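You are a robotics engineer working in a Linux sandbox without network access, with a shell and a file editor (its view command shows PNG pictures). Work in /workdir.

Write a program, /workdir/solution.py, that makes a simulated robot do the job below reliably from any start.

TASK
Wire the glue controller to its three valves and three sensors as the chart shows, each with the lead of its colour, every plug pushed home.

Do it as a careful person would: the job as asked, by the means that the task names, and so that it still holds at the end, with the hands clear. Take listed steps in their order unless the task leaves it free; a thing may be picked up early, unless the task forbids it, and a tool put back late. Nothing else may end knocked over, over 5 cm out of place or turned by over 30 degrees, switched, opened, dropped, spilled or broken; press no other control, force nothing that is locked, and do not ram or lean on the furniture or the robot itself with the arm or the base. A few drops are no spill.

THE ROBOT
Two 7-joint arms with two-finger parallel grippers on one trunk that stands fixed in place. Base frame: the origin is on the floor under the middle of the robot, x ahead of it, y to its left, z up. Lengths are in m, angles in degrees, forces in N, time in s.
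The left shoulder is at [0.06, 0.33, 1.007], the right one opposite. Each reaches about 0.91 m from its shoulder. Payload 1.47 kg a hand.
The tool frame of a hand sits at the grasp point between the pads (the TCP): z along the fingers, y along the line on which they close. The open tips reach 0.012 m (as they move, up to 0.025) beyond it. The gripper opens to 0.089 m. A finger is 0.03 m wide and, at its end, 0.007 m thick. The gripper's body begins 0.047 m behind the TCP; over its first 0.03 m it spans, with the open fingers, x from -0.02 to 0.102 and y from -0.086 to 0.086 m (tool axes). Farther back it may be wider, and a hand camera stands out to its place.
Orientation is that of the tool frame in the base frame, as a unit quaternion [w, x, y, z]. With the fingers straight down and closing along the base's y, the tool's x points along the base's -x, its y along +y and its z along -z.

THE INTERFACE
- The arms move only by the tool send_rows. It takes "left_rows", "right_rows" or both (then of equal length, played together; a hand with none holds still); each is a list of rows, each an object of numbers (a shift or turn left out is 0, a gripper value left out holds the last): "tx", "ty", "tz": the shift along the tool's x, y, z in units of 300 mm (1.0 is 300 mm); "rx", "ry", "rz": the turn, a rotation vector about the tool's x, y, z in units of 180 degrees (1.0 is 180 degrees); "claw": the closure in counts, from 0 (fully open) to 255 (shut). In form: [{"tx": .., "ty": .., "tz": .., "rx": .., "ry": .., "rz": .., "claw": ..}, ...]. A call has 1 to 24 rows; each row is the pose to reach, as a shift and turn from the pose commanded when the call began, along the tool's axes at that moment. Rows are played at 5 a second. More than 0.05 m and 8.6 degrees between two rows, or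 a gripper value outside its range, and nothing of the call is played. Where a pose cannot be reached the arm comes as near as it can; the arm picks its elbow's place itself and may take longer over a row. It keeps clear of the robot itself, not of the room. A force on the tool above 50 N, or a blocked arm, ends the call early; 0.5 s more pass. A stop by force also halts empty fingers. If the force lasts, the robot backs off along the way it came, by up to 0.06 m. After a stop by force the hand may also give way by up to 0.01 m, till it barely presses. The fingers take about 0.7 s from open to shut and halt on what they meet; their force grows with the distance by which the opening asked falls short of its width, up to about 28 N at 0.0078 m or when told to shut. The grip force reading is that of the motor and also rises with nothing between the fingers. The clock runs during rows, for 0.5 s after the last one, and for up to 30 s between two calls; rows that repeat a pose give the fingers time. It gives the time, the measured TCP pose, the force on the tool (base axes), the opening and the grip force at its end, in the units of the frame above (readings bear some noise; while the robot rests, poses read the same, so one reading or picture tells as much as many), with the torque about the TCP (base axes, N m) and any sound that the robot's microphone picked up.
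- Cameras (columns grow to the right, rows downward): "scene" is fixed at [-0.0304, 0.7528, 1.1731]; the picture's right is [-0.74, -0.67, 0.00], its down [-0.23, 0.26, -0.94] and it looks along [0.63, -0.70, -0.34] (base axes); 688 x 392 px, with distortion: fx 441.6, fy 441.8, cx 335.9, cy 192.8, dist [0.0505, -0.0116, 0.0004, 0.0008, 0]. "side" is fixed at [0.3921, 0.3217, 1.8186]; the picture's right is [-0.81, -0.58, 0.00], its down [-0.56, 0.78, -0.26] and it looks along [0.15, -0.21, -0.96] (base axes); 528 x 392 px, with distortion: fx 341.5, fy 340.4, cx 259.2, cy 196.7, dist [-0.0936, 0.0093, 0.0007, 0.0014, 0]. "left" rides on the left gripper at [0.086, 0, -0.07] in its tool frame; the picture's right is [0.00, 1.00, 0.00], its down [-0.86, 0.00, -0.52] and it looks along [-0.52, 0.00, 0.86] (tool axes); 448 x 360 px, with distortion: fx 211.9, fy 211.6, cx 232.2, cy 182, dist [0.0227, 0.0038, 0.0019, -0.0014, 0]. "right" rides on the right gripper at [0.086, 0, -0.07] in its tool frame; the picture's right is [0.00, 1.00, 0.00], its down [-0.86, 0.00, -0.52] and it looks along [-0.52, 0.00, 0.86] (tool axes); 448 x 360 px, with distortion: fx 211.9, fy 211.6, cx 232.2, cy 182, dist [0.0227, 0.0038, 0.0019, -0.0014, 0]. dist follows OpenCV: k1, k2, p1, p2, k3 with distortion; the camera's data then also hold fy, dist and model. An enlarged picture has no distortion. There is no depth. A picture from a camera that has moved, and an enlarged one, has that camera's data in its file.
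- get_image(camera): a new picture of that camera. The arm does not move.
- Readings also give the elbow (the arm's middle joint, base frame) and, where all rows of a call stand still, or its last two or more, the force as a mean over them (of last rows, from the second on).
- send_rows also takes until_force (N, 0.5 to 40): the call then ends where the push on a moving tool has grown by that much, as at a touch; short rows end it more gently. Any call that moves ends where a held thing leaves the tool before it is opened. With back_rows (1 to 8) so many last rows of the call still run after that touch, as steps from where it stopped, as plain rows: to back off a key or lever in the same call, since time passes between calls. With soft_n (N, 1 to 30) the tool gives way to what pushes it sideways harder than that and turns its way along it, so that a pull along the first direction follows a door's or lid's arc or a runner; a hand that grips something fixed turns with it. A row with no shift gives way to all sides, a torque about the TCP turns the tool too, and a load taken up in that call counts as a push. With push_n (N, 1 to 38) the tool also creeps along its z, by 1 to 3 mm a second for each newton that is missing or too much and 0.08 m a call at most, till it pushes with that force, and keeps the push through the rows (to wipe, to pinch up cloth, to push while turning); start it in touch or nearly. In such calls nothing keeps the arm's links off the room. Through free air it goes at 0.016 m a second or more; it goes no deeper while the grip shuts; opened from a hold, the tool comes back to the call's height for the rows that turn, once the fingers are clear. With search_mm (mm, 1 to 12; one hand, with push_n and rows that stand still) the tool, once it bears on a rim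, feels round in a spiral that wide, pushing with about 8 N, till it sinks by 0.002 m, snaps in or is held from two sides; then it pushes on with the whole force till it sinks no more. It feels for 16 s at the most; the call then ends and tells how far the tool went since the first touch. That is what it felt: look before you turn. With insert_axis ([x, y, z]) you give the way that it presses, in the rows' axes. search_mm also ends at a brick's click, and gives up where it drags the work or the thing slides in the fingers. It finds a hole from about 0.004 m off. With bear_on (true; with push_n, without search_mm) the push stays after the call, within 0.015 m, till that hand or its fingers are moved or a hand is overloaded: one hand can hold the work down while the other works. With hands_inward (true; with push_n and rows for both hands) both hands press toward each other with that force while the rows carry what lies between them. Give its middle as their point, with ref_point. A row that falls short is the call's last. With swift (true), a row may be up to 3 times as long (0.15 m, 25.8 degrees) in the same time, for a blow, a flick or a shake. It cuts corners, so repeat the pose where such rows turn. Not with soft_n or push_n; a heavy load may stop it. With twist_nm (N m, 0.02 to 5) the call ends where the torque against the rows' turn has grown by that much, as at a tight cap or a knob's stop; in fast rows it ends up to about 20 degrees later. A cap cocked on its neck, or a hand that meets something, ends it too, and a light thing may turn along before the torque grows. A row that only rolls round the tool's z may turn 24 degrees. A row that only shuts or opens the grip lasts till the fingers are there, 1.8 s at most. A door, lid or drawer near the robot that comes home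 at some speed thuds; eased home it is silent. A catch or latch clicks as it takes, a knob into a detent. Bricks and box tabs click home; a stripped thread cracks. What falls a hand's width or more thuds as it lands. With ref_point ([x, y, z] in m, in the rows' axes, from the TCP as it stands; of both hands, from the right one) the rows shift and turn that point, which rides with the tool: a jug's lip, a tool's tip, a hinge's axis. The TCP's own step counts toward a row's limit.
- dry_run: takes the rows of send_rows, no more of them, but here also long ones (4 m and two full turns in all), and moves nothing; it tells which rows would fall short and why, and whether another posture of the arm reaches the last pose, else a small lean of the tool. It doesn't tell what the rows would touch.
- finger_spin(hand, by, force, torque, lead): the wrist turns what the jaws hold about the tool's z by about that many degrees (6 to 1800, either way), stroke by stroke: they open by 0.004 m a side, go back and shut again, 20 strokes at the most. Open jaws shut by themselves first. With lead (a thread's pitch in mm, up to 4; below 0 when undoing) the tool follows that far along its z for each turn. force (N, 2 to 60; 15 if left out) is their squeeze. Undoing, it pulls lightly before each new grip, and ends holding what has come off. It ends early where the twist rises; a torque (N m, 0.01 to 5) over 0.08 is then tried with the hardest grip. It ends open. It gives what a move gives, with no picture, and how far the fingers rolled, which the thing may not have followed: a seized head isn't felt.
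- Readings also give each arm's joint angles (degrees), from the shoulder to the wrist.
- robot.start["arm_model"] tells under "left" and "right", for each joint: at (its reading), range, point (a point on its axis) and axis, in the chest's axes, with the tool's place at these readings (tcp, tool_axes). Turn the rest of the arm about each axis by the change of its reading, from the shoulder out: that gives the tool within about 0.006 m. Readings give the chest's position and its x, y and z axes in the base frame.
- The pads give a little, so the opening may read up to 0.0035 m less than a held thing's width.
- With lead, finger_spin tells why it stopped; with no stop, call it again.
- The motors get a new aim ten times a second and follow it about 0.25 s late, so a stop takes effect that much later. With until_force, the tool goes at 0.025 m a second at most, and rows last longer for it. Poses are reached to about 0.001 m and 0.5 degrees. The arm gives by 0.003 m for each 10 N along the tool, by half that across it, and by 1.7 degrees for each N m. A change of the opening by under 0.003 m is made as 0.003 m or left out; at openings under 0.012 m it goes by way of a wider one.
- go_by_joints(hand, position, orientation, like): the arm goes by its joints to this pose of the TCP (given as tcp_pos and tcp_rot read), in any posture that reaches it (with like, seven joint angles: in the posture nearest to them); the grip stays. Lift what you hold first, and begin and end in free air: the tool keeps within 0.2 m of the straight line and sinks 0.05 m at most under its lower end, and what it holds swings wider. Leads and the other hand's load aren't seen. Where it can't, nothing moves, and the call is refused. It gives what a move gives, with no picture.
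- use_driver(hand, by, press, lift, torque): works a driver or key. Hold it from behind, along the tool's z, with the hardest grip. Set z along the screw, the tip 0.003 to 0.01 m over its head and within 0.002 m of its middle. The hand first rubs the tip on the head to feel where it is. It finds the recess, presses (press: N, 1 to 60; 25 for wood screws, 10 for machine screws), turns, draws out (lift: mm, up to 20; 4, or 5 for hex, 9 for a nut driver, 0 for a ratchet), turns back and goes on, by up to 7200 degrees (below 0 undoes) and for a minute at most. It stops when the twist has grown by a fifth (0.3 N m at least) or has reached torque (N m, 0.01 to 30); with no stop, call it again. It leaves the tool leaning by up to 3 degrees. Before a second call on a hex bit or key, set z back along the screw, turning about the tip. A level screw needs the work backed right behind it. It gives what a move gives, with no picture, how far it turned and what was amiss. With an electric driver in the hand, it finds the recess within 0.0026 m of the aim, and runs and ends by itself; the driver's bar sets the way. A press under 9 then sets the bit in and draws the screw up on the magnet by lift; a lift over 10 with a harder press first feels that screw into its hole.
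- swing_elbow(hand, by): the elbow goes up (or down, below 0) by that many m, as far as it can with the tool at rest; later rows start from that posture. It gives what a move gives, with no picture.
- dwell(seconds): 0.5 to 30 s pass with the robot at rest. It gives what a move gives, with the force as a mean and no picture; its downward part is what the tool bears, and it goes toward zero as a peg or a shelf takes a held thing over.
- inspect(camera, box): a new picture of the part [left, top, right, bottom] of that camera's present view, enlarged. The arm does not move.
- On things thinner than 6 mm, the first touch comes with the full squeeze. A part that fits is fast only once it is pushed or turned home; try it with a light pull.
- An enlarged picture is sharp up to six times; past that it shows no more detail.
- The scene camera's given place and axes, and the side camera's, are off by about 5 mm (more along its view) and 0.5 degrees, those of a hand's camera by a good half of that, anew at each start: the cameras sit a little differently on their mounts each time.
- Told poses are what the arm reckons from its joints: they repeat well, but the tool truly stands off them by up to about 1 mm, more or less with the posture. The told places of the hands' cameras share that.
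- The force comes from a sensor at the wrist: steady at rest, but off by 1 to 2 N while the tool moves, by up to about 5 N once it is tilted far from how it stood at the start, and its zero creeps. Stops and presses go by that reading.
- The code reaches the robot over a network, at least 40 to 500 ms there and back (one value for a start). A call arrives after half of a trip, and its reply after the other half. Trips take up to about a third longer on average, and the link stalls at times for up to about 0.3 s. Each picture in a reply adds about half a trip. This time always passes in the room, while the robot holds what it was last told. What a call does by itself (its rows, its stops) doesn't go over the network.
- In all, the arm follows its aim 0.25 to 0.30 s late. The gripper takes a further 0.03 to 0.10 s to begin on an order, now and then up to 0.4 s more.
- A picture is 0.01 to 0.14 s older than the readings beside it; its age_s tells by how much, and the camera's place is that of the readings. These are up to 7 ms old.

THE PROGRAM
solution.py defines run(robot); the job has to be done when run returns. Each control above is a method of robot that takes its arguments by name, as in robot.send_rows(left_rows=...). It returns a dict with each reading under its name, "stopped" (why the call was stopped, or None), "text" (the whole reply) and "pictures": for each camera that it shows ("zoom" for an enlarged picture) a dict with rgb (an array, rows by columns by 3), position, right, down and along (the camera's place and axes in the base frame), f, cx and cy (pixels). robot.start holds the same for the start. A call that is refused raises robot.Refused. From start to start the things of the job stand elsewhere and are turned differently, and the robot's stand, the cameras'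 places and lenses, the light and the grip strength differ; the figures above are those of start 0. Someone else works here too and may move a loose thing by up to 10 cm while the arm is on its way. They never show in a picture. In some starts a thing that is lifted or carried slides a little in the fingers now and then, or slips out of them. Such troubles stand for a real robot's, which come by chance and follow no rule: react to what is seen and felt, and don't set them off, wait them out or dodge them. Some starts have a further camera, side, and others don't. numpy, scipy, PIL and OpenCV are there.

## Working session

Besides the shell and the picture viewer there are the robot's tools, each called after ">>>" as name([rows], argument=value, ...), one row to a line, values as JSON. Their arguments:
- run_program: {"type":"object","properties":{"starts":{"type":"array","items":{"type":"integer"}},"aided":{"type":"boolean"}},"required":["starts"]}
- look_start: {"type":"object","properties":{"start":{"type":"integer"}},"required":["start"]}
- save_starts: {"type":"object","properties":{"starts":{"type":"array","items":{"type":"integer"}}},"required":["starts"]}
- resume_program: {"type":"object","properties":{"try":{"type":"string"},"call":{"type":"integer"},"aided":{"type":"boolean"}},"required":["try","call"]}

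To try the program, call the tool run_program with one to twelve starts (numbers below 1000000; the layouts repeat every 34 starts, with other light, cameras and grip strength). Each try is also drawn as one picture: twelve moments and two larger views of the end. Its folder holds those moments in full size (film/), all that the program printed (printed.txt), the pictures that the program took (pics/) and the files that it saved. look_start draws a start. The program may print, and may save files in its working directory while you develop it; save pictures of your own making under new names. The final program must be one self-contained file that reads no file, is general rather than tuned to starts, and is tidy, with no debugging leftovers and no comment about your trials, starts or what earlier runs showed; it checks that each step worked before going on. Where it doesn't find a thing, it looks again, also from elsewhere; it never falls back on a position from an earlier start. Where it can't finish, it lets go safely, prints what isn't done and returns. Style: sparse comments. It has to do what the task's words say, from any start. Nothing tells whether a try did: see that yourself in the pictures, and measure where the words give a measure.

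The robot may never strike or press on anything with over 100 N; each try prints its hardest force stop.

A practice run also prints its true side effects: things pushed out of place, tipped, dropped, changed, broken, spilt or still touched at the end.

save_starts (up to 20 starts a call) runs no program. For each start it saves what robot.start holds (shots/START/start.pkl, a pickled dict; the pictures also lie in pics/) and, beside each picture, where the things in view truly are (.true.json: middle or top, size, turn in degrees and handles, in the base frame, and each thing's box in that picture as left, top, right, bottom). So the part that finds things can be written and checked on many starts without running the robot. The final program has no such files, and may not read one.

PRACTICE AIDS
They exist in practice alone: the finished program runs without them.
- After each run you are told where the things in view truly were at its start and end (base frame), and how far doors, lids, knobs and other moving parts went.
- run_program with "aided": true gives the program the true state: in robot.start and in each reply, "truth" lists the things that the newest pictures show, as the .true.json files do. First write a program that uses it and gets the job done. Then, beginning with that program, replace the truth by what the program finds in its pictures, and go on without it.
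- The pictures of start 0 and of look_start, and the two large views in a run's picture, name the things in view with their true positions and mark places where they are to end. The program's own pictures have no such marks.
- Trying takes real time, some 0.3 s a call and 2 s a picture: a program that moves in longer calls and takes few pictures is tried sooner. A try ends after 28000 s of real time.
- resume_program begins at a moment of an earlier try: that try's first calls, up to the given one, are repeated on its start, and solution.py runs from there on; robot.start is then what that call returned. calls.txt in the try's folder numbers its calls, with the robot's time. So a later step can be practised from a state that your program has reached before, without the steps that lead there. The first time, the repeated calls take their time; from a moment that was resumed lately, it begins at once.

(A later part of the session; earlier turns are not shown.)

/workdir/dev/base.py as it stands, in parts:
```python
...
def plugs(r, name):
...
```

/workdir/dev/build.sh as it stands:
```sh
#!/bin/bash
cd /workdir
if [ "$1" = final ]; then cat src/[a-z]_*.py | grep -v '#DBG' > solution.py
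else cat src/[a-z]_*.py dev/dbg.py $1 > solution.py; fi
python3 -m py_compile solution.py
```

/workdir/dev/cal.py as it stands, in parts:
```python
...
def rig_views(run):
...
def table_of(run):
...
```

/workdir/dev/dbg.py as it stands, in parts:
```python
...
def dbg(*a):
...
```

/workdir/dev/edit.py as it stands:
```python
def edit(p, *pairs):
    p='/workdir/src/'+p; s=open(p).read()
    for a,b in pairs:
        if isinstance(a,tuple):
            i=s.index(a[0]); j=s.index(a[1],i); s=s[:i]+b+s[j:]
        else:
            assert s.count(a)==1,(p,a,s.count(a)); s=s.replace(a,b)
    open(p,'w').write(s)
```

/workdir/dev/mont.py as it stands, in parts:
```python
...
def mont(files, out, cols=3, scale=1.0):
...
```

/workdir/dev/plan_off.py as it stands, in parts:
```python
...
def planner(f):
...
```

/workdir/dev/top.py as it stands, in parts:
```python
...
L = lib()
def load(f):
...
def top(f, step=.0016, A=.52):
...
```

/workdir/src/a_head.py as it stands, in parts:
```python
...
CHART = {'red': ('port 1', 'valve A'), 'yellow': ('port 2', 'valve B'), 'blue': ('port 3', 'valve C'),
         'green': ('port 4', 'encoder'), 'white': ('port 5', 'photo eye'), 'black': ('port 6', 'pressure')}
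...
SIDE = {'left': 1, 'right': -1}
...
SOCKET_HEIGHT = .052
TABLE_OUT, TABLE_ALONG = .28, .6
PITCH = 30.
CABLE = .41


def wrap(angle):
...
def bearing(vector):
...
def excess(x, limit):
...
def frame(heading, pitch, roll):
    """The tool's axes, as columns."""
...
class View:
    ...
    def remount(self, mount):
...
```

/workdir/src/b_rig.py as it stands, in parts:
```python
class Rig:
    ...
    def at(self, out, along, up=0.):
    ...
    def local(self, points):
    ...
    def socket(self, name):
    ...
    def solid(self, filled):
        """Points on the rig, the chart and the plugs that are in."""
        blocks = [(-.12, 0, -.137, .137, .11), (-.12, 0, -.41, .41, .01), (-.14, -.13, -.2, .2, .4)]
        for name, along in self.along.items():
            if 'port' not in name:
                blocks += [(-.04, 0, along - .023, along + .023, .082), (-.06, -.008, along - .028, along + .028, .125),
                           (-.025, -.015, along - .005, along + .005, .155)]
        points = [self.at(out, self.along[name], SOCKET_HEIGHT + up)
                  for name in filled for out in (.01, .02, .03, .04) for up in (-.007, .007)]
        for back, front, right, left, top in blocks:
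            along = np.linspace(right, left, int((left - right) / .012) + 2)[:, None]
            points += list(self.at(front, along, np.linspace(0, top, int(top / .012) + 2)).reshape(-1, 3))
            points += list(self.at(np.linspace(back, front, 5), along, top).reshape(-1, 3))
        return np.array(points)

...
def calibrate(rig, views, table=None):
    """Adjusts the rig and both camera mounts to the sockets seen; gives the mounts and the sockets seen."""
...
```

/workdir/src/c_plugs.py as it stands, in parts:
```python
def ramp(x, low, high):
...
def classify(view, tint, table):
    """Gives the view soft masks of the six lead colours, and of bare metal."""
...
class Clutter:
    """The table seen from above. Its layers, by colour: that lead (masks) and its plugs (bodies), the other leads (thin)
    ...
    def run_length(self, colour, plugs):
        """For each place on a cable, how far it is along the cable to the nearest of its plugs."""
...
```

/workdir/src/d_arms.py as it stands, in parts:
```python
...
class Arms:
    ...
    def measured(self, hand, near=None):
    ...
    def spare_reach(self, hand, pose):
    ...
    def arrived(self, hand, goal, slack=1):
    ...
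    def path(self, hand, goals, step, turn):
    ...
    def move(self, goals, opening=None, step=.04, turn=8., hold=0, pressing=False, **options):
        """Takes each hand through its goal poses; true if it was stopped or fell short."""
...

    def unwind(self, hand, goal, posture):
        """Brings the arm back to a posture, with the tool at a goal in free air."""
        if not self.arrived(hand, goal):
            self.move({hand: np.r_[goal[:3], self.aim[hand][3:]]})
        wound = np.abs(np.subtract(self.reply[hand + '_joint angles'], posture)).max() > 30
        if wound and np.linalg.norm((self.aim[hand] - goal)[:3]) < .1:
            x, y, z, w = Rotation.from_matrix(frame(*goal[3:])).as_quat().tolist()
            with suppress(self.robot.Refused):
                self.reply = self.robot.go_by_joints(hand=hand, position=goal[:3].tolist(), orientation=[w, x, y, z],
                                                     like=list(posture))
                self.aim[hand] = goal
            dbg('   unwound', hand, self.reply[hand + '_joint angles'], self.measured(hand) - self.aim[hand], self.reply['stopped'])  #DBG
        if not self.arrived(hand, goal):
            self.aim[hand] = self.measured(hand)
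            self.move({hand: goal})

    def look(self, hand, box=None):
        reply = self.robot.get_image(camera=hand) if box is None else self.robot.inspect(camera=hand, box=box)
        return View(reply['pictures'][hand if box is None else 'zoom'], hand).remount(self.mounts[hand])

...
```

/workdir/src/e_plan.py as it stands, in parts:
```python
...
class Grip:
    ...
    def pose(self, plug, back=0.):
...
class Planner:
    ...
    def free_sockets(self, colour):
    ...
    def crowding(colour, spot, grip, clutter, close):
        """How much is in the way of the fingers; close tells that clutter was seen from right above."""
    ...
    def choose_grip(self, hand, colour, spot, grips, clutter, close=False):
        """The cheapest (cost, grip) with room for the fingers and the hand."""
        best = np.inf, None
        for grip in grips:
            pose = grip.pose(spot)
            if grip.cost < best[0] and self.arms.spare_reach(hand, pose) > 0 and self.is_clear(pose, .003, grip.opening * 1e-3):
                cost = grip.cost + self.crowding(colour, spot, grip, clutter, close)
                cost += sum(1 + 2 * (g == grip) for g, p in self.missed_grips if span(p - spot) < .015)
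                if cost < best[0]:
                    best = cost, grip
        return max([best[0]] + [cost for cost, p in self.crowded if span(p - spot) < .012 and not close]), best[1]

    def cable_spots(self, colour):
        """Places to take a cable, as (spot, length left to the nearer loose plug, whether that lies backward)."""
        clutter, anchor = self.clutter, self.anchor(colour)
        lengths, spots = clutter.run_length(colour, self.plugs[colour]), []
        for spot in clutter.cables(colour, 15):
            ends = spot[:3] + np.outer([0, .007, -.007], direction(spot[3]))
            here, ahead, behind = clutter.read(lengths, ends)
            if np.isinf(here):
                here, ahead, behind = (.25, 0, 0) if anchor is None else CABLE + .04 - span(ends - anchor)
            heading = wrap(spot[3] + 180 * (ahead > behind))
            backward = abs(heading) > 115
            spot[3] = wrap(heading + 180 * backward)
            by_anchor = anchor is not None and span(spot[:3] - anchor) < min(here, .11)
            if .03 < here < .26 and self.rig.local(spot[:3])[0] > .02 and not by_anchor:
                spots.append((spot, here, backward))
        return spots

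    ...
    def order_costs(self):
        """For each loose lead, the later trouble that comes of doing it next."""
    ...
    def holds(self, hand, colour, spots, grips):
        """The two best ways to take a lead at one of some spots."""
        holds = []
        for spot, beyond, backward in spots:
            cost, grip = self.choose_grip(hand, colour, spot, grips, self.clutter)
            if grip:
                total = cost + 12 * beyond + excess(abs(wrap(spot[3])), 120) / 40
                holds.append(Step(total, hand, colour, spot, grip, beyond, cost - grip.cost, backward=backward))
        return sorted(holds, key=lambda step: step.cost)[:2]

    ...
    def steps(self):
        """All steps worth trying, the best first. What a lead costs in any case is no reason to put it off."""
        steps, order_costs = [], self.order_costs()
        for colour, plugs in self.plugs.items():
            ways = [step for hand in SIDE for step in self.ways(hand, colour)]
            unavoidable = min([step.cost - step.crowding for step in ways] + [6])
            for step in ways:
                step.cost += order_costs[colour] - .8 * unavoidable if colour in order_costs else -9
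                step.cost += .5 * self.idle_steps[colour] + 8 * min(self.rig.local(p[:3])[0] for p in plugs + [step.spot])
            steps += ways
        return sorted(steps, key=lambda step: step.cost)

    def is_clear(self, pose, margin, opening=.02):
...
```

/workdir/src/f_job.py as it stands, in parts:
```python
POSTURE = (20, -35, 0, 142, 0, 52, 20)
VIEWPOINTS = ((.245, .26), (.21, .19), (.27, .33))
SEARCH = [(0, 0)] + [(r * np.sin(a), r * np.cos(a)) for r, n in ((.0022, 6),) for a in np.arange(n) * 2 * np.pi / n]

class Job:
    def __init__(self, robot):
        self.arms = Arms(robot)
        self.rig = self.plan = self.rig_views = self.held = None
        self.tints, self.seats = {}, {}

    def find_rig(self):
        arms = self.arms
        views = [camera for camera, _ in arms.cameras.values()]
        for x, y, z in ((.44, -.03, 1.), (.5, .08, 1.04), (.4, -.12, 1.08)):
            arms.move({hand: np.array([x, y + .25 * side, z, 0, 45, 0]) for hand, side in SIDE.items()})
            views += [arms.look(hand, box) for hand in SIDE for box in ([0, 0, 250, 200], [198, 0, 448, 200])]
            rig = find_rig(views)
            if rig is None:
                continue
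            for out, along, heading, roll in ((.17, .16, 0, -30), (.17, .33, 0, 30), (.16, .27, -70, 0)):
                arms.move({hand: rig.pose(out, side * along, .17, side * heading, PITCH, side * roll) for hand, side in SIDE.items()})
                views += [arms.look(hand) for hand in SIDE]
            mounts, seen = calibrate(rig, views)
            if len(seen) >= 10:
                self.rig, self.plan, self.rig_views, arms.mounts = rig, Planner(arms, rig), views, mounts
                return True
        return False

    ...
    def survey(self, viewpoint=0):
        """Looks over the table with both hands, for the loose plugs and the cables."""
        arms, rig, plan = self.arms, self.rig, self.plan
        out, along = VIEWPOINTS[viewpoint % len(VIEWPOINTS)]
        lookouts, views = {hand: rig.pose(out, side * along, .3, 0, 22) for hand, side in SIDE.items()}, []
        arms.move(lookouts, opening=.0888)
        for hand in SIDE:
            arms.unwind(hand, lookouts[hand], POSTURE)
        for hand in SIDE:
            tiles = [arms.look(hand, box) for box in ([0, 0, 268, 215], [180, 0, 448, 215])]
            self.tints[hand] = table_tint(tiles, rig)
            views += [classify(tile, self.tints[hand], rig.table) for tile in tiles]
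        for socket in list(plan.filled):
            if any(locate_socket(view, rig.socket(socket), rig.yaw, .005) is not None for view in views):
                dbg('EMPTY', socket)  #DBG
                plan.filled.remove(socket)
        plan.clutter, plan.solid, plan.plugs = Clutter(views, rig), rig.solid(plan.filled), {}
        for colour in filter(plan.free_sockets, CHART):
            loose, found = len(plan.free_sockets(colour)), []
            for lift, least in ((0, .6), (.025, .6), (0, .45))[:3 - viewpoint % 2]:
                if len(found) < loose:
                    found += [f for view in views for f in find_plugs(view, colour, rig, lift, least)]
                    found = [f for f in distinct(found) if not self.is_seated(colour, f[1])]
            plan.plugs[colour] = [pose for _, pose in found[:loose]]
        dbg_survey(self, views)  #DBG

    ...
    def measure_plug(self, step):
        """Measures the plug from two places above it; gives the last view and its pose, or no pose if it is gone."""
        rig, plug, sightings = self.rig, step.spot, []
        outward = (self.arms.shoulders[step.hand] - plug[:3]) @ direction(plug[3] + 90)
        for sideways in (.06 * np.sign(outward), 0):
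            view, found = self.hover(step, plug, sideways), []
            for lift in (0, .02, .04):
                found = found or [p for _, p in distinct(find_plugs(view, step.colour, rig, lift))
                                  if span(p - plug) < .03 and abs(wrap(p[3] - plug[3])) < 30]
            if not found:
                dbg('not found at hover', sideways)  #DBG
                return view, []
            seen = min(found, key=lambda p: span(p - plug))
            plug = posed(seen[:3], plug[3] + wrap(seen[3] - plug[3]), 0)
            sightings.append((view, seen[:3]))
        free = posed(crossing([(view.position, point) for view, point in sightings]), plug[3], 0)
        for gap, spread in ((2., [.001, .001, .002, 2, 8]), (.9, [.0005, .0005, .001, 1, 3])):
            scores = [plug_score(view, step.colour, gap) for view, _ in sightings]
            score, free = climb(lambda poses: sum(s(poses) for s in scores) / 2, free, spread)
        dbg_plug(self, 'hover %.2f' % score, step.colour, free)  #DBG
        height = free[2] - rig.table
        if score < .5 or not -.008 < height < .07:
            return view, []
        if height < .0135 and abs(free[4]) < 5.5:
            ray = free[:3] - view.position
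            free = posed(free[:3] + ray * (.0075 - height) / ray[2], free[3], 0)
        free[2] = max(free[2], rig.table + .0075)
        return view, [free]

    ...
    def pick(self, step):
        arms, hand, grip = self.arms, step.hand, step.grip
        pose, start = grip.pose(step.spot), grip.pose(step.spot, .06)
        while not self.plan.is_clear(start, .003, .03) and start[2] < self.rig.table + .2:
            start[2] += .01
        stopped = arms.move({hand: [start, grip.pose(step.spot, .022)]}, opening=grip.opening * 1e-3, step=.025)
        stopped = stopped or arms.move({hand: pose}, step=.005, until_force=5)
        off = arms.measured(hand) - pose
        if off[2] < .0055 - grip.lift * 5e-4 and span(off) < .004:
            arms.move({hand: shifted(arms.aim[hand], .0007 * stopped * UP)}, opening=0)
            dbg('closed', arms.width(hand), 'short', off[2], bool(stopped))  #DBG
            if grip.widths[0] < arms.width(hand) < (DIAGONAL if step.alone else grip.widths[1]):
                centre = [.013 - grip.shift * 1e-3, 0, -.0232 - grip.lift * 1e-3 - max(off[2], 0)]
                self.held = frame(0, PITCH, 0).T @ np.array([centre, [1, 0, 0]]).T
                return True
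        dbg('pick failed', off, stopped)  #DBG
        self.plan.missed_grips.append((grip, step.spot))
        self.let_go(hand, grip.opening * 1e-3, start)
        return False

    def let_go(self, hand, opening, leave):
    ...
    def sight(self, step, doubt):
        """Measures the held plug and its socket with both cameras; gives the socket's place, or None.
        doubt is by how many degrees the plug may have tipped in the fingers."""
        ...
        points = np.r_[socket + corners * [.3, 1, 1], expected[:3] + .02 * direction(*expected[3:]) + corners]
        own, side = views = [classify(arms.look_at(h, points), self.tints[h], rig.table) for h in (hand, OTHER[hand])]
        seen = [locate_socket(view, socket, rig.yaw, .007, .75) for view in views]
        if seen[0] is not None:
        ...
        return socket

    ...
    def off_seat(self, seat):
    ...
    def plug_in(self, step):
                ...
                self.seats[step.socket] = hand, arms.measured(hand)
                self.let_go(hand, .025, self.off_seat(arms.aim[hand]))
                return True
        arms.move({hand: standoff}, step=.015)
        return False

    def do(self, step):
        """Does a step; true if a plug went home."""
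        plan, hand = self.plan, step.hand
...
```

View /tmp/a.png

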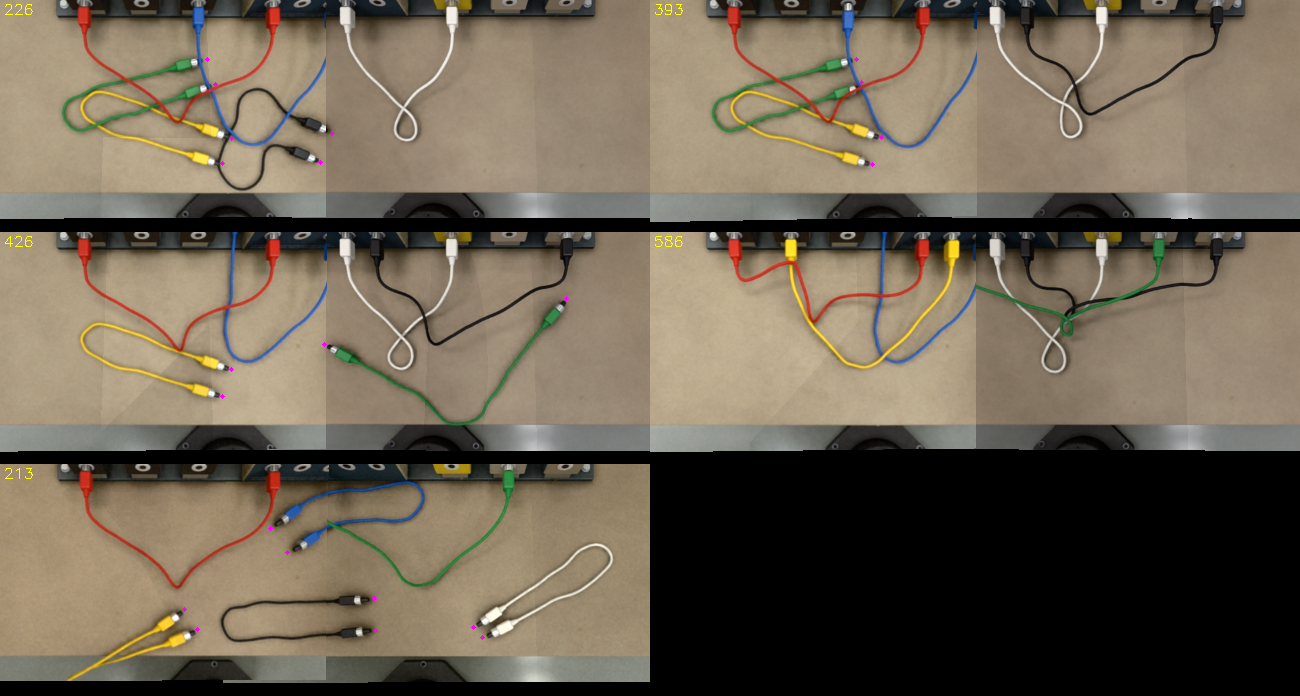

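```bash
cd /workdir; mkdir -p old/v6; cp src/*.py old/v6/; python3 - <<'EOF'
import sys; sys.path.insert(0,'dev')
from edit import edit
edit('a_head.py', ("CABLE = .41\n", "CABLE = .41\nPOSTURE = (20, -35, 0, 142, 0, 52, 20)\n"))
edit('b_rig.py', ("""        points = [self.at(out, self.along[name], SOCKET_HEIGHT + up)
                  for name in filled for out in (.01, .02, .03, .04) for up in (-.007, .007)]
""", """        plug = [(out, up) for out in (.01, .02, .03, .04) for up in (-.007, .007)] + [(.05, 0), (.058, -.003)]
        points = [self.at(out, self.along[name], SOCKET_HEIGHT + up) for name in filled for out, up in plug]
"""))
edit('d_arms.py', (("    def unwind(", "    def look(self"), '''    def unwind(self, hand, goal):
        """Takes a hand to a goal in free air, by the joints if the arm is wound up or stuck."""
        if not self.arrived(hand, goal):
            self.move({hand: np.r_[goal[:3], self.aim[hand][3:]]})
        wound = np.abs(np.subtract(self.reply[hand + '_joint angles'], POSTURE)).max() > 30
        if wound and self.aim[hand][2] > goal[2] - .23:
            x, y, z, w = Rotation.from_matrix(frame(*goal[3:])).as_quat().tolist()
            with suppress(self.robot.Refused):
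                self.reply = self.robot.go_by_joints(hand=hand, position=goal[:3].tolist(), orientation=[w, x, y, z],
                                                     like=list(POSTURE))
                self.aim[hand] = goal
            dbg('   unwound', hand, self.reply[hand + '_joint angles'], self.measured(hand) - self.aim[hand], self.reply['stopped'])  #DBG
        if not self.arrived(hand, goal):
            self.aim[hand] = self.measured(hand)
            self.move({hand: goal})

    def station(self, goals):
        """Takes both hands, open, to poses in free air, with the arms in their usual posture."""
        self.move(goals, opening=.0888)
        for hand in SIDE:
            self.unwind(hand, goals[hand])
        if not self.arrived('left', goals['left']):
            self.unwind('left', goals['left'])

'''))
edit('e_plan.py',
 ("""            if grip.cost < best[0] and self.arms.spare_reach(hand, pose) > 0 and self.is_clear(pose, .003, grip.opening * 1e-3):
                cost = grip.cost + self.crowding(colour, spot, grip, clutter, close)
""", """            if grip.cost < best[0] and self.arms.spare_reach(hand, pose) > 0 and self.is_clear(pose, .003, grip.opening * 1e-3):
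                cost = grip.cost + self.crowding(colour, spot, grip, clutter, close)
"""),
 ("""    def cable_spots(self, colour):""", '''    def hidden_ends(self, colour):
        """Where a lead with a plug missing runs in between the sockets."""
        if len(self.plugs[colour]) == len(self.free_sockets(colour)):
            return []
        seated = [self.rig.along[socket] for socket in self.filled & set(CHART[colour])]
        entries = np.flatnonzero(self.clutter.masks[colour][4]) * Clutter.STEP - TABLE_ALONG
        return [self.rig.at(.004, along) for along in entries if all(abs(along - other) > .06 for other in seated)]

    def brink(self, colour):
        """From 0 to 1, how near a lead is to sliding off the table."""
        hangs = self.clutter.masks[colour][-14:].any()
        return hangs * ramp(max([self.rig.local(plug[:3])[0] for plug in self.plugs[colour]] + [0]), .19, .24)

    def cable_spots(self, colour):'''),
 ("""        lengths, spots = clutter.run_length(colour, self.plugs[colour]), []
""", """        lengths, spots = clutter.run_length(colour, self.plugs[colour]), []
        lengths = np.minimum(lengths, .06 + clutter.run_length(colour, self.hidden_ends(colour)))
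"""),
 ("""                total = cost + 12 * beyond + excess(abs(wrap(spot[3])), 120) / 40
""", """                inward = abs(wrap(spot[3] - bearing(spot[:3] - self.arms.shoulders[hand])))
                total = cost + 12 * beyond + excess(abs(wrap(spot[3])), 120) / 40 + excess(inward, 135) / 15
                total += 40 * excess(.03, self.arms.spare_reach(hand, grip.pose(spot)))
"""),
 ("""                step.cost += order_costs[colour] - .8 * unavoidable if colour in order_costs else -9
""", """                step.cost += order_costs[colour] - .8 * unavoidable - 5 * self.brink(colour) if colour in order_costs else -9
"""))
edit('f_job.py',
 ("POSTURE = (20, -35, 0, 142, 0, 52, 20)\n", ""),
 ("SEARCH = [(0, 0)] + [(r * np.sin(a), r * np.cos(a)) for r, n in ((.0022, 6),) for a in np.arange(n) * 2 * np.pi / n]",
  "SEARCH = [(0, 0)] + [(.0022 * np.sin(a), .0022 * np.cos(a)) for a in np.arange(6) * np.pi / 3]"),
 ("        self.rig = self.plan = self.rig_views = self.held = None\n", "        self.rig = self.plan = self.rig_views = self.last_views = self.held = None\n"),
 ("            arms.move({hand: np.array([x, y + .25 * side, z, 0, 45, 0]) for hand, side in SIDE.items()})\n",
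  "            arms.station({hand: np.array([x, y + .25 * side, z, 0, 45, 0]) for hand, side in SIDE.items()})\n"),
 ("""        lookouts, views = {hand: rig.pose(out, side * along, .3, 0, 22) for hand, side in SIDE.items()}, []
        arms.move(lookouts, opening=.0888)
        for hand in SIDE:
            arms.unwind(hand, lookouts[hand], POSTURE)
""", """        arms.station({hand: rig.pose(out, side * along, .3, 0, 22) for hand, side in SIDE.items()})
        views = []
"""),
 ("""        if height < .0135 and abs(free[4]) < 5.5:
""", """        steepest = 4 + 2600 * excess(height, .0075)
        free[4] = np.clip(free[4], -steepest, steepest)
        if height < .0135 and abs(free[4]) < 5.5:
"""),
 ("""grip.pose(step.spot, .022)]}, opening=grip.opening * 1e-3, step=.025)
        stopped = stopped or arms.move({hand: pose}, step=.005, until_force=5)
""", """grip.pose(step.spot, .045)]}, opening=grip.opening * 1e-3, step=.025)
        stopped = stopped or arms.move({hand: pose}, step=.005, until_force=4.5)
"""),
 ("        own, side = views = [classify(", "        own, side = views = self.last_views = [classify("),
 ("""                self.let_go(hand, .025, self.off_seat(arms.aim[hand]))
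                return True
""", """                self.let_go(hand, .025, self.off_seat(arms.aim[hand]))
                return True
            if ended == 'rim' and doubt == 1:
                self.rig_views += self.last_views
                arms.mounts, _ = calibrate(rig, self.rig_views, rig.table)
                dbg('rig', rig.origin, rig.yaw, arms.mounts['left'] * 1e3, arms.mounts['right'] * 1e3)  #DBG
"""))
EOF
dev/build.sh; cat > /tmp/t.py <<'EOF'
import sys, time; sys.path.insert(0,'/workdir/dev')
from cal import *
from top import load
run='runs/026_start56'
views,F=rig_views(run); rig=L['find_rig'](views[:6]); L['calibrate'](rig,views); m,_=L['calibrate'](rig,views,table_of(run))
def check(m):
    for n in ('051','144','465','822','244'):
        d,_,vs=load(f'{run}/{n}_sight.pkl')
        s=''
        for v in vs:
            v.remount(m[v.hand]); p=L['locate_socket'](v,rig.socket(d['socket']),rig.yaw,.012,.75)
            s+=' %s %s'%(v.hand, None if p is None else (p-rig.socket(d['socket']))[1:]*1e3)
        print(n,s)
check(m)
for n in ('051','465'):
    views+=load(f'{run}/{n}_sight.pkl')[2]; t=time.time()
    m,_=L['calibrate'](rig,views,rig.table); print(time.time()-t, rig.origin*1e3, m['left']*1e3, m['right']*1e3); check(m)
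EOF
python3 /tmp/t.py; python3 dev/plan_off.py runs/026_start38/{226,586}_map.pkl runs/026_start40/{030,213}_map.pkl | cut -c1-200
```

```text
051  right [0.5 2. ] left [-7.5  -2.25]
144  right [0. 2.] left [-7.75 -2.  ]
465  left [ 0.  -4.5] right [-0.5  0.5]
822  left [-2.75 -3.5 ] right [-1.  -0.5]
244  left [-1.   -4.25] right [ 0.5 -0.5]
2.0082294940948486 [ 630.73 -130.07  792.17] [-0.05 -2.   -0.79 10.67 -1.25  5.43] [ 0.32 -0.31 -3.47 -0.78 -3.4   6.03]
051  right [0.25 0.75] left [-0.75 -0.25]
144  right [0.   1.25] left [-0.25  0.25]
465  left [ 0.  -0.5] right [ 2.25 -1.  ]
822  left [-1.5   2.75] right [ 0.  -0.5]
244  left [-0.5  1. ] right [ 2.5  -1.25]
2.0492613315582275 [ 630.67 -130.14  792.15] [-0.25 -1.99 -0.95 10.73 -1.65  5.01] [ 0.16 -0.87 -3.23 -0.23 -3.68  4.7 ]
051  right [0.25 1.75] left [-0.75 -0.25]
144  right [0. 2.] left [-0.5   0.25]
465  left [0. 0.] right [0.25 0.  ]
822  left [-1.5  2.5] right [-1.   -0.25]
244  left [-0.25  1.  ] right [ 1.   -0.75]
runs/026_start38/226_map.pkl load 0.3 plan 0.7 x [0.629 0.019 0.792] {'port 1', 'valve C', 'port 5', 'valve A', 'port 3', 'photo eye'}
   yellow:(223 197 255),(180 181 251) green:(73 222 284),(116 207 289) black:(217 38 248),(171 20 249)
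    black left cost -1.1 (171 20 249) sh0 li0 ro0 op29 beyond 0.00 -> port 6 landing (130 -320 -87)
    black left cost -1.1 (217 38 248) sh0 li0 ro0 op29 beyond 0.00 -> port 6 landing (130 -320 -87)
    black right cost -0.6 (171 20 249) sh0 li0 ro0 op29 beyond 0.00 -> port 6 landing (130 -330 -87)
    black right cost -0.2 (171 20 249) sh0 li0 ro0 op29 beyond 0.00 -> pressure landing (140 -210 90)
    black left cost -0.2 (171 20 249) sh0 li0 ro0 op29 beyond 0.00 -> (130 -310 -90) landing (140 -20 93)
    black left cost -0.2 (217 38 248) sh0 li0 ro0 op29 beyond 0.00 -> (130 -310 -90) landing (140 -20 93)
       [0.166 0.032 0.101] [249.  30.   0.] spare 0.232 room 0.089
       [0.172 0.003 0.505] [-38.  30.   0.] spare 0.091 room 0.286
       [ 0.129 -0.346  0.513] [-56.  83.   0.] spare 0.090 room 0.266
       [ 0.129 -0.346  0.458] [-56.  83.   0.] spare 0.116 room 0.249
       [ 0.132 -0.286  0.398] [-56.  83.   0.] spare 0.186 room 0.234
       [ 0.115 -0.105  0.216] [ 0. 30.  0.] spare 0.151 room 0.128
       [ 0.115 -0.105  0.105] [ 0. 30.  0.] spare 0.176 room 0.058
       [ 0.095 -0.105  0.075] [ 0. 30.  0.] spare 0.166 room 0.030
runs/026_start38/586_map.pkl load 0.3 plan 0.3 x [0.629 0.019 0.792] {'valve B', 'port 2', 'port 6', 'encoder', 'valve A', 'pressure', 'port 1', 'port 5', 'port 4', 'port 3', 'photo eye'}
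   blue:
    blue left cost -2.7 (47 149 0) sh13 li-0.5 ro0 op16 rough beyond 0.10 -> (120 190 90) landing -
    blue right cost -2.7 (47 149 0) sh13 li-0.5 ro0 op16 rough beyond 0.10 -> (120 190 90) landing -
    blue right cost -1.1 (107 158 -10) sh13 li-0.5 ro0 op16 rough beyond 0.17 -> (130 20 90) landing -
    blue left cost -1.1 (107 158 -10) sh13 li-0.5 ro0 op16 rough beyond 0.17 -> (130 -0 -90) landing -
       [0.1   0.149 0.1  ] [ 0. 30.  0.] spare 0.326 room 0.048
       [0.11  0.021 0.162] [45. 30.  0.] spare 0.168 room 0.089
       [0.12  0.19  0.193] [90. 30.  0.] spare 0.178 room 0.109
       [0.12  0.088 0.056] [90. 30.  0.] spare 0.144 room 0.028
runs/026_start40/030_map.pkl load 0.3 plan 1.8 x [ 0.681 -0.031  0.792] set()
   red:(88 -194 81),(39 -203 77) yellow:(248 234 293),(222 252 304) blue:(52 60 127),(92 30 125) green:(88 219 299),(132 196 293) white:(212 -266 124),(233 -283 118) black:(188 -46 273),(238 -47 272)
    red right cost 0.6 (88 -194 81) sh0 li0 ro0 op29 beyond 0.00 -> port 1 landing (130 -190 -88)
    green left cost 0.8 (88 219 299) sh0 li0 ro0 op29 beyond 0.00 -> port 4 landing (120 270 86)
    green left cost 0.8 (132 196 293) sh0 li0 ro0 op29 beyond 0.00 -> port 4 landing (130 270 88)
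    red right cost 1.9 (88 -194 81) sh0 li0 ro0 op29 beyond 0.00 -> (130 -230 -90) landing (130 -30 90)
    green left cost 2.0 (132 196 293) sh0 li0 ro0 op29 beyond 0.00 -> (130 -70 -90) landing (130 270 90)
    green left cost 2.0 (88 219 299) sh0 li0 ro0 op29 beyond 0.00 -> (120 -70 -90) landing (120 270 90)
       [ 0.1   -0.207  0.101] [81. 30.  0.] spare 0.205 room 0.052
       [ 0.049 -0.194  0.505] [10. 35.  0.] spare 0.061 room 0.176
       [ 0.073 -0.208  0.512] [ 9. 30.  0.] spare 0.053 room 0.202
       [ 0.073 -0.208  0.458] [ 9. 30.  0.] spare 0.096 room 0.181
       [ 0.075 -0.148  0.397] [ 9. 30.  0.] spare 0.131 room 0.177
       [0.115 0.105 0.142] [ 0. 30.  0.] spare 0.147 room 0.091
       [0.115 0.105 0.105] [ 0. 30.  0.] spare 0.152 room 0.090
       [0.095 0.105 0.075] [ 0. 30.  0.] spare 0.141 room 0.070
runs/026_start40/213_map.pkl load 0.2 plan 1.3 x [ 0.681 -0.031  0.792] {'port 4', 'port 1', 'valve A', 'encoder'}
   yellow:(248 235 293),(222 253 304) blue:(94 32 122),(52 61 127) white:(213 -265 125),(233 -283 117) black:(238 -47 275),(187 -45 274)
    yellow left cost -1.3 (222 253 304) sh0 li0 ro0 op29 beyond 0.00 -> port 2 landing (150 370 92)
    yellow left cost -1.3 (222 253 304) sh0 li0 ro0 op29 beyond 0.00 -> valve B landing (100 480 78)
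    yellow left cost -1.3 (248 235 293) sh0 li0 ro0 op29 beyond 0.00 -> port 2 landing (150 370 92)
    yellow left cost -1.3 (248 235 293) sh0 li0 ro0 op29 beyond 0.00 -> valve B landing (100 480 78)
    yellow left cost 0.1 (222 253 304) sh0 li0 ro0 op29 beyond 0.00 -> (130 430 90) landing (140 90 -92)
    yellow left cost 0.1 (248 235 293) sh0 li0 ro0 op29 beyond 0.00 -> (130 410 90) landing (140 90 -92)
       [0.229 0.264 0.101] [304.  30.   0.] spare 0.384 room 0.165
       [0.176 0.217 0.505] [-18.  30.   0.] spare 0.110 room 0.292
       [0.094 0.401 0.512] [ 4. 30.  0.] spare 0.070 room 0.289
       [0.094 0.401 0.458] [ 4. 30.  0.] spare 0.114 room 0.275
       [0.092 0.341 0.397] [ 4. 30.  0.] spare 0.158 room 0.233
       [0.115 0.063 0.118] [ 0. 30.  0.] spare 0.221 room 0.068
       [0.115 0.063 0.105] [ 0. 30.  0.] spare 0.223 room 0.058
       [0.095 0.063 0.075] [ 0. 30.  0.] spare 0.210 room 0.030
```

```bash
cd /workdir; cat > /tmp/t.py <<'EOF'
import sys, glob; sys.path.insert(0,'/workdir/dev')
from plan_off import *
seen=set()
for run in sorted(glob.glob('runs/02[1-6]_start*'), reverse=True):
    if not os.path.isdir(run): continue
    s=int(run.split('start')[1])%34
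    F=sorted(glob.glob(run+'/*_map.pkl'))
    if s in seen or len(F)<2: continue
    seen.add(s)
    try: plan,rig,views,d=planner(F[1])
    except Exception as e: print(run,e); continue
    oc=plan.order_costs()
    print(s, run[5:], [(c, round(float(plan.brink(c)),2), [int(rig.local(p[:3])[0]*1e3) for p in plan.plugs[c]], round(float(oc[c]),1)) for c in plan.plugs if plan.clutter.masks[c][-14:].any()])
EOF
sed -i '1a import os' /tmp/t.py; python3 /tmp/t.py | sort -n
```

```text
1 025_start1 []
2 025_start2 [('white', 0.98, [190, 239], 0.0), ('black', 1.0, [247, 197], 1.9)]
3 026_start37 [('yellow', 0.91, [235, 191], 1.9), ('black', 0.62, [221, 172], 1.0)]
4 026_start38 [('black', 0.53, [216, 170], 1.6)]
5 026_start39 [('black', 0.75, [227, 182], 1.1)]
6 026_start40 [('yellow', 1.0, [248, 221], 6.9)]
7 026_start41 [('white', 1.0, [203, 254], 4.6), ('black', 1.0, [244, 197], 1.9)]
8 026_start42 [('black', 0.91, [235, 193], 1.9)]
9 021_start9 []
10 026_start44 [('yellow', 0.72, [226, 177], 4.0)]
11 026_start45 [('white', 1.0, [191, 239], 5.6)]
12 021_start12 [('yellow', 0.61, [220, 173], 1.3), ('white', 0.86, [189, 233], 0.0), ('black', 1.0, [240, 194], 2.3)]
13 024_start13 [('yellow', 0.86, [186, 233], 6.0), ('black', 0.52, [216, 171], 2.6)]
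14 021_start14 [('white', 1.0, [208, 255], 0.0)]
15 021_start15 [('white', 0.82, [183, 231], 3.5)]
16 021_start16 [('black', 1.0, [242, 192], 2.4)]
17 024_start17 []
18 024_start18 [('yellow', 1.0, [245, 196], 4.9), ('white', 0.72, [177, 226], 1.0)]
19 026_start53 []
20 026_start54 [('black', 1.0, [246, 197], 3.7)]
21 026_start55 []
22 026_start56 []
23 024_start23 []
24 024_start24 [('black', 0.81, [230, 185], 2.8)]
25 024_start25 [('black', 0.82, [230, 184], 5.3)]
26 024_start26 [('white', 0.67, [183, 223], 2.9), ('black', 0.9, [235, 192], 1.4)]
27 024_start27 []
28 025_start28 []
29 025_start29 []
30 025_start30 [('black', 0.64, [222, 179], 1.0)]
31 025_start31 []
32 025_start32 []
33 025_start33 [('yellow', 1.0, [247, 197], 4.1), ('white', 0.14, [151, 196], 4.2)]
```

```bash
cd /workdir; cat > /tmp/t.py <<'EOF'
import sys, glob, os; sys.path.insert(0,'/workdir/dev')
from plan_off import *
from top import top
from mont import mont
seen=set(); imgs=[]
for run in sorted(glob.glob('runs/02[1-6]_start*'), reverse=True):
    if not os.path.isdir(run): continue
    s=int(run.split('start')[1])%34
    F=sorted(glob.glob(run+'/*_map.pkl'))
    if s in seen or len(F)<2: continue
    seen.add(s)
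    plan,rig,views,d=planner(F[1])
    oc=plan.order_costs(); R=[]
    for c in plan.plugs:
        m=plan.clutter.masks[c]
        if m[-14:].any():
            l=plan.clutter.run_length(c, plan.plugs[c]); l=np.where((m>0)&np.isfinite(l),l,0)
            R.append((c, int(l[-14:].max()*1e3), int(l.max()*1e3), round(float(oc[c]),1)))
    print(s, run[5:], R)
    if any(r[2]<170 for r in R):
        im=top(F[1]); import cv2; cv2.putText(im,str(s),(600,20),0,.7,(0,255,255),2); imgs.append(im)
mont(imgs,'/tmp/a.png',2)
EOF
python3 /tmp/t.py | sort -n
```

```text
1 025_start1 []
2 025_start2 [('white', 230, 230, 0.0), ('black', 201, 230, 1.9)]
3 026_start37 [('yellow', 184, 184, 1.9), ('black', 214, 226, 1.0)]
4 026_start38 [('black', 151, 218, 1.6)]
5 026_start39 [('black', 214, 214, 1.1)]
6 026_start40 [('yellow', 105, 105, 6.9)]
7 026_start41 [('white', 214, 230, 4.6), ('black', 214, 214, 1.9)]
8 026_start42 [('black', 155, 155, 1.9)]
9 021_start9 []
10 026_start44 [('yellow', 218, 218, 4.0)]
11 026_start45 [('white', 222, 222, 5.6)]
12 021_start12 [('yellow', 230, 230, 1.3), ('white', 176, 176, 0.0), ('black', 205, 205, 2.3)]
13 024_start13 [('yellow', 218, 218, 6.0), ('black', 218, 218, 2.6)]
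14 021_start14 [('white', 222, 230, 0.0)]
15 021_start15 [('white', 230, 230, 3.5)]
16 021_start16 [('black', 0, 230, 2.4)]
17 024_start17 []
18 024_start18 [('yellow', 210, 222, 4.9), ('white', 214, 226, 1.0)]
19 026_start53 []
20 026_start54 [('black', 75, 230, 3.7)]
21 026_start55 []
22 026_start56 []
23 024_start23 []
24 024_start24 [('black', 210, 210, 2.8)]
25 024_start25 [('black', 222, 222, 5.3)]
26 024_start26 [('white', 147, 147, 2.9), ('black', 163, 163, 1.4)]
27 024_start27 []
28 025_start28 []
29 025_start29 []
30 025_start30 [('black', 197, 197, 1.0)]
31 025_start31 []
32 025_start32 []
33 025_start33 [('yellow', 180, 226, 4.1), ('white', 230, 230, 4.2)]
```

View /tmp/a.png

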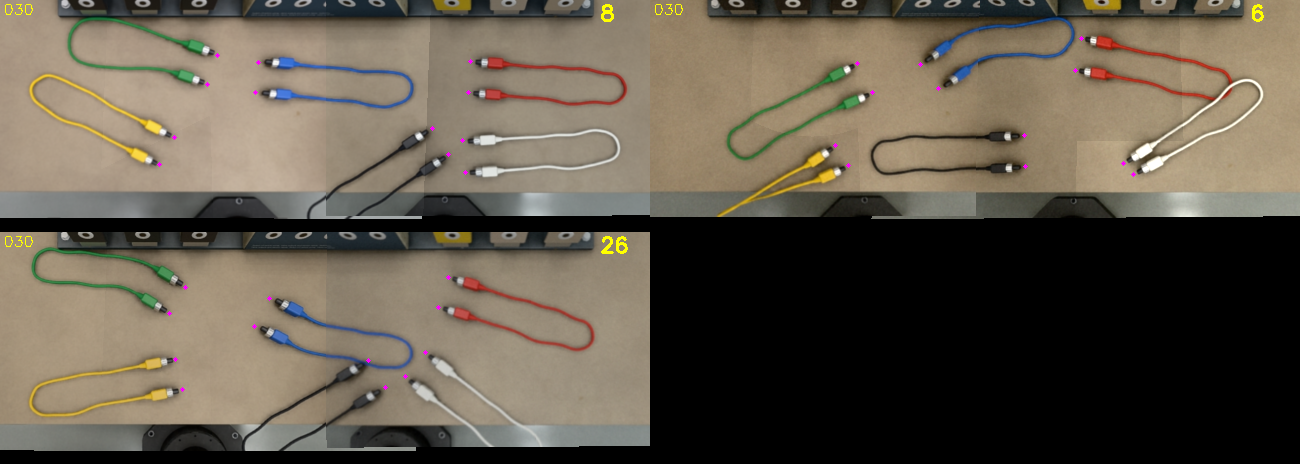

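```bash
cd /workdir; python3 - <<'EOF'
import sys; sys.path.insert(0,'dev')
from edit import edit
edit('e_plan.py',
 (("    def brink(", "    def cable_spots("), '''    def brink(self, colour):
        """From 0 to 1, how near a lead that hangs over the table's edge is to sliding off."""
        mask = self.clutter.masks[colour] > 0
        lengths = self.clutter.run_length(colour, self.plugs[colour])[mask]
        return mask[-14:].any() * ramp(lengths[np.isfinite(lengths)].max(initial=0), .18, .1)

'''),
 ("""            unavoidable = min([step.cost - step.crowding for step in ways] + [6])
            for step in ways:
                step.cost += order_costs[colour] - .8 * unavoidable - 5 * self.brink(colour) if colour in order_costs else -9
                step.cost += .5 * self.idle_steps[colour] + 8 * min(self.rig.local(p[:3])[0] for p in plugs + [step.spot])
""", """            unavoidable = min([step.cost - step.crowding for step in ways] + [6])
            rank = order_costs[colour] - .8 * unavoidable - 10 * self.brink(colour) if colour in order_costs else -9
            for step in ways:
                step.cost += rank + .5 * self.idle_steps[colour] + 8 * min(self.rig.local(p[:3])[0] for p in plugs + [step.spot])
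"""))
EOF
dev/build.sh; python3 dev/plan_off.py runs/026_start40/030_map.pkl runs/024_start26/030_map.pkl runs/026_start42/030_map.pkl | grep -v spare| cut -c1-200
```

```text
runs/026_start40/030_map.pkl load 0.3 plan 1.9 x [ 0.681 -0.031  0.792] set()
   red:(88 -194 81),(39 -203 77) yellow:(248 234 293),(222 252 304) blue:(52 60 127),(92 30 125) green:(88 219 299),(132 196 293) white:(212 -266 124),(233 -283 118) black:(188 -46 273),(238 -47 272)
    yellow left cost -0.7 (222 252 304) sh0 li0 ro0 op29 beyond 0.00 -> valve B landing (100 480 78)
    yellow left cost -0.7 (248 234 293) sh0 li0 ro0 op29 beyond 0.00 -> valve B landing (100 480 78)
    yellow left cost -0.7 (248 234 293) sh0 li0 ro0 op29 beyond 0.00 -> port 2 landing (130 -140 -87)
    yellow left cost -0.7 (222 252 304) sh0 li0 ro0 op29 beyond 0.00 -> port 2 landing (130 -140 -87)
    red right cost 0.6 (88 -194 81) sh0 li0 ro0 op29 beyond 0.00 -> port 1 landing (130 -190 -88)
    green left cost 0.8 (88 219 299) sh0 li0 ro0 op29 beyond 0.00 -> port 4 landing (120 270 86)
runs/024_start26/030_map.pkl load 0.3 plan 1.7 x [ 0.582 -0.13   0.793] set()
   red:(100 -215 73),(53 -230 72) yellow:(228 262 280),(180 272 281) blue:(135 82 64),(91 59 63) green:(83 278 240),(41 252 239) white:(184 -187 51),(223 -156 51) black:(235 -67 300),(193 -41 301)
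    white right cost 0.3 (223 -156 51) sh0 li0 ro0 op29 beyond 0.00 -> port 5 landing (100 190 81)
    white right cost 0.3 (184 -187 51) sh0 li0 ro0 op29 beyond 0.00 -> port 5 landing (100 190 81)
    red right cost 0.5 (100 -215 73) sh0 li0 ro0 op29 beyond 0.00 -> port 1 landing (130 340 88)
    blue left cost 0.7 (91 59 63) sh0 li0 ro0 op29 beyond 0.00 -> valve C landing (100 -10 -79)
    blue left cost 0.7 (135 82 64) sh0 li0 ro0 op29 beyond 0.00 -> valve C landing (110 -10 -82)
    red right cost 0.8 (53 -230 72) sh0 li0 ro0 op22 beyond 0.00 -> port 1 landing (130 340 88)
runs/026_start42/030_map.pkl load 0.3 plan 1.4 x [0.682 0.07  0.792] set()
   red:(121 -263 85),(72 -266 86) yellow:(174 272 244),(218 295 243) blue:(121 77 87),(72 72 88) green:(94 220 251),(47 204 250) white:(194 -255 93),(244 -258 93) black:(236 -169 303),(194 -143 302)
    black right cost 0.4 (194 -143 302) sh0 li0 ro0 op29 beyond 0.00 -> pressure landing (170 -160 98)
    black right cost 0.4 (236 -169 303) sh0 li0 ro0 op29 beyond 0.00 -> pressure landing (170 -160 98)
    black right cost 0.5 (194 -143 302) sh0 li0 ro0 op29 beyond 0.00 -> port 6 landing (140 170 90)
    black right cost 0.5 (236 -169 303) sh0 li0 ro0 op29 beyond 0.00 -> port 6 landing (140 170 90)
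    black left cost 0.5 (194 -143 302) sh0 li0 ro0 op29 beyond 0.00 -> port 6 landing (140 170 90)
    black left cost 0.6 (236 -169 303) sh0 li0 ro0 op29 beyond 0.00 -> port 6 landing (140 170 90)
```

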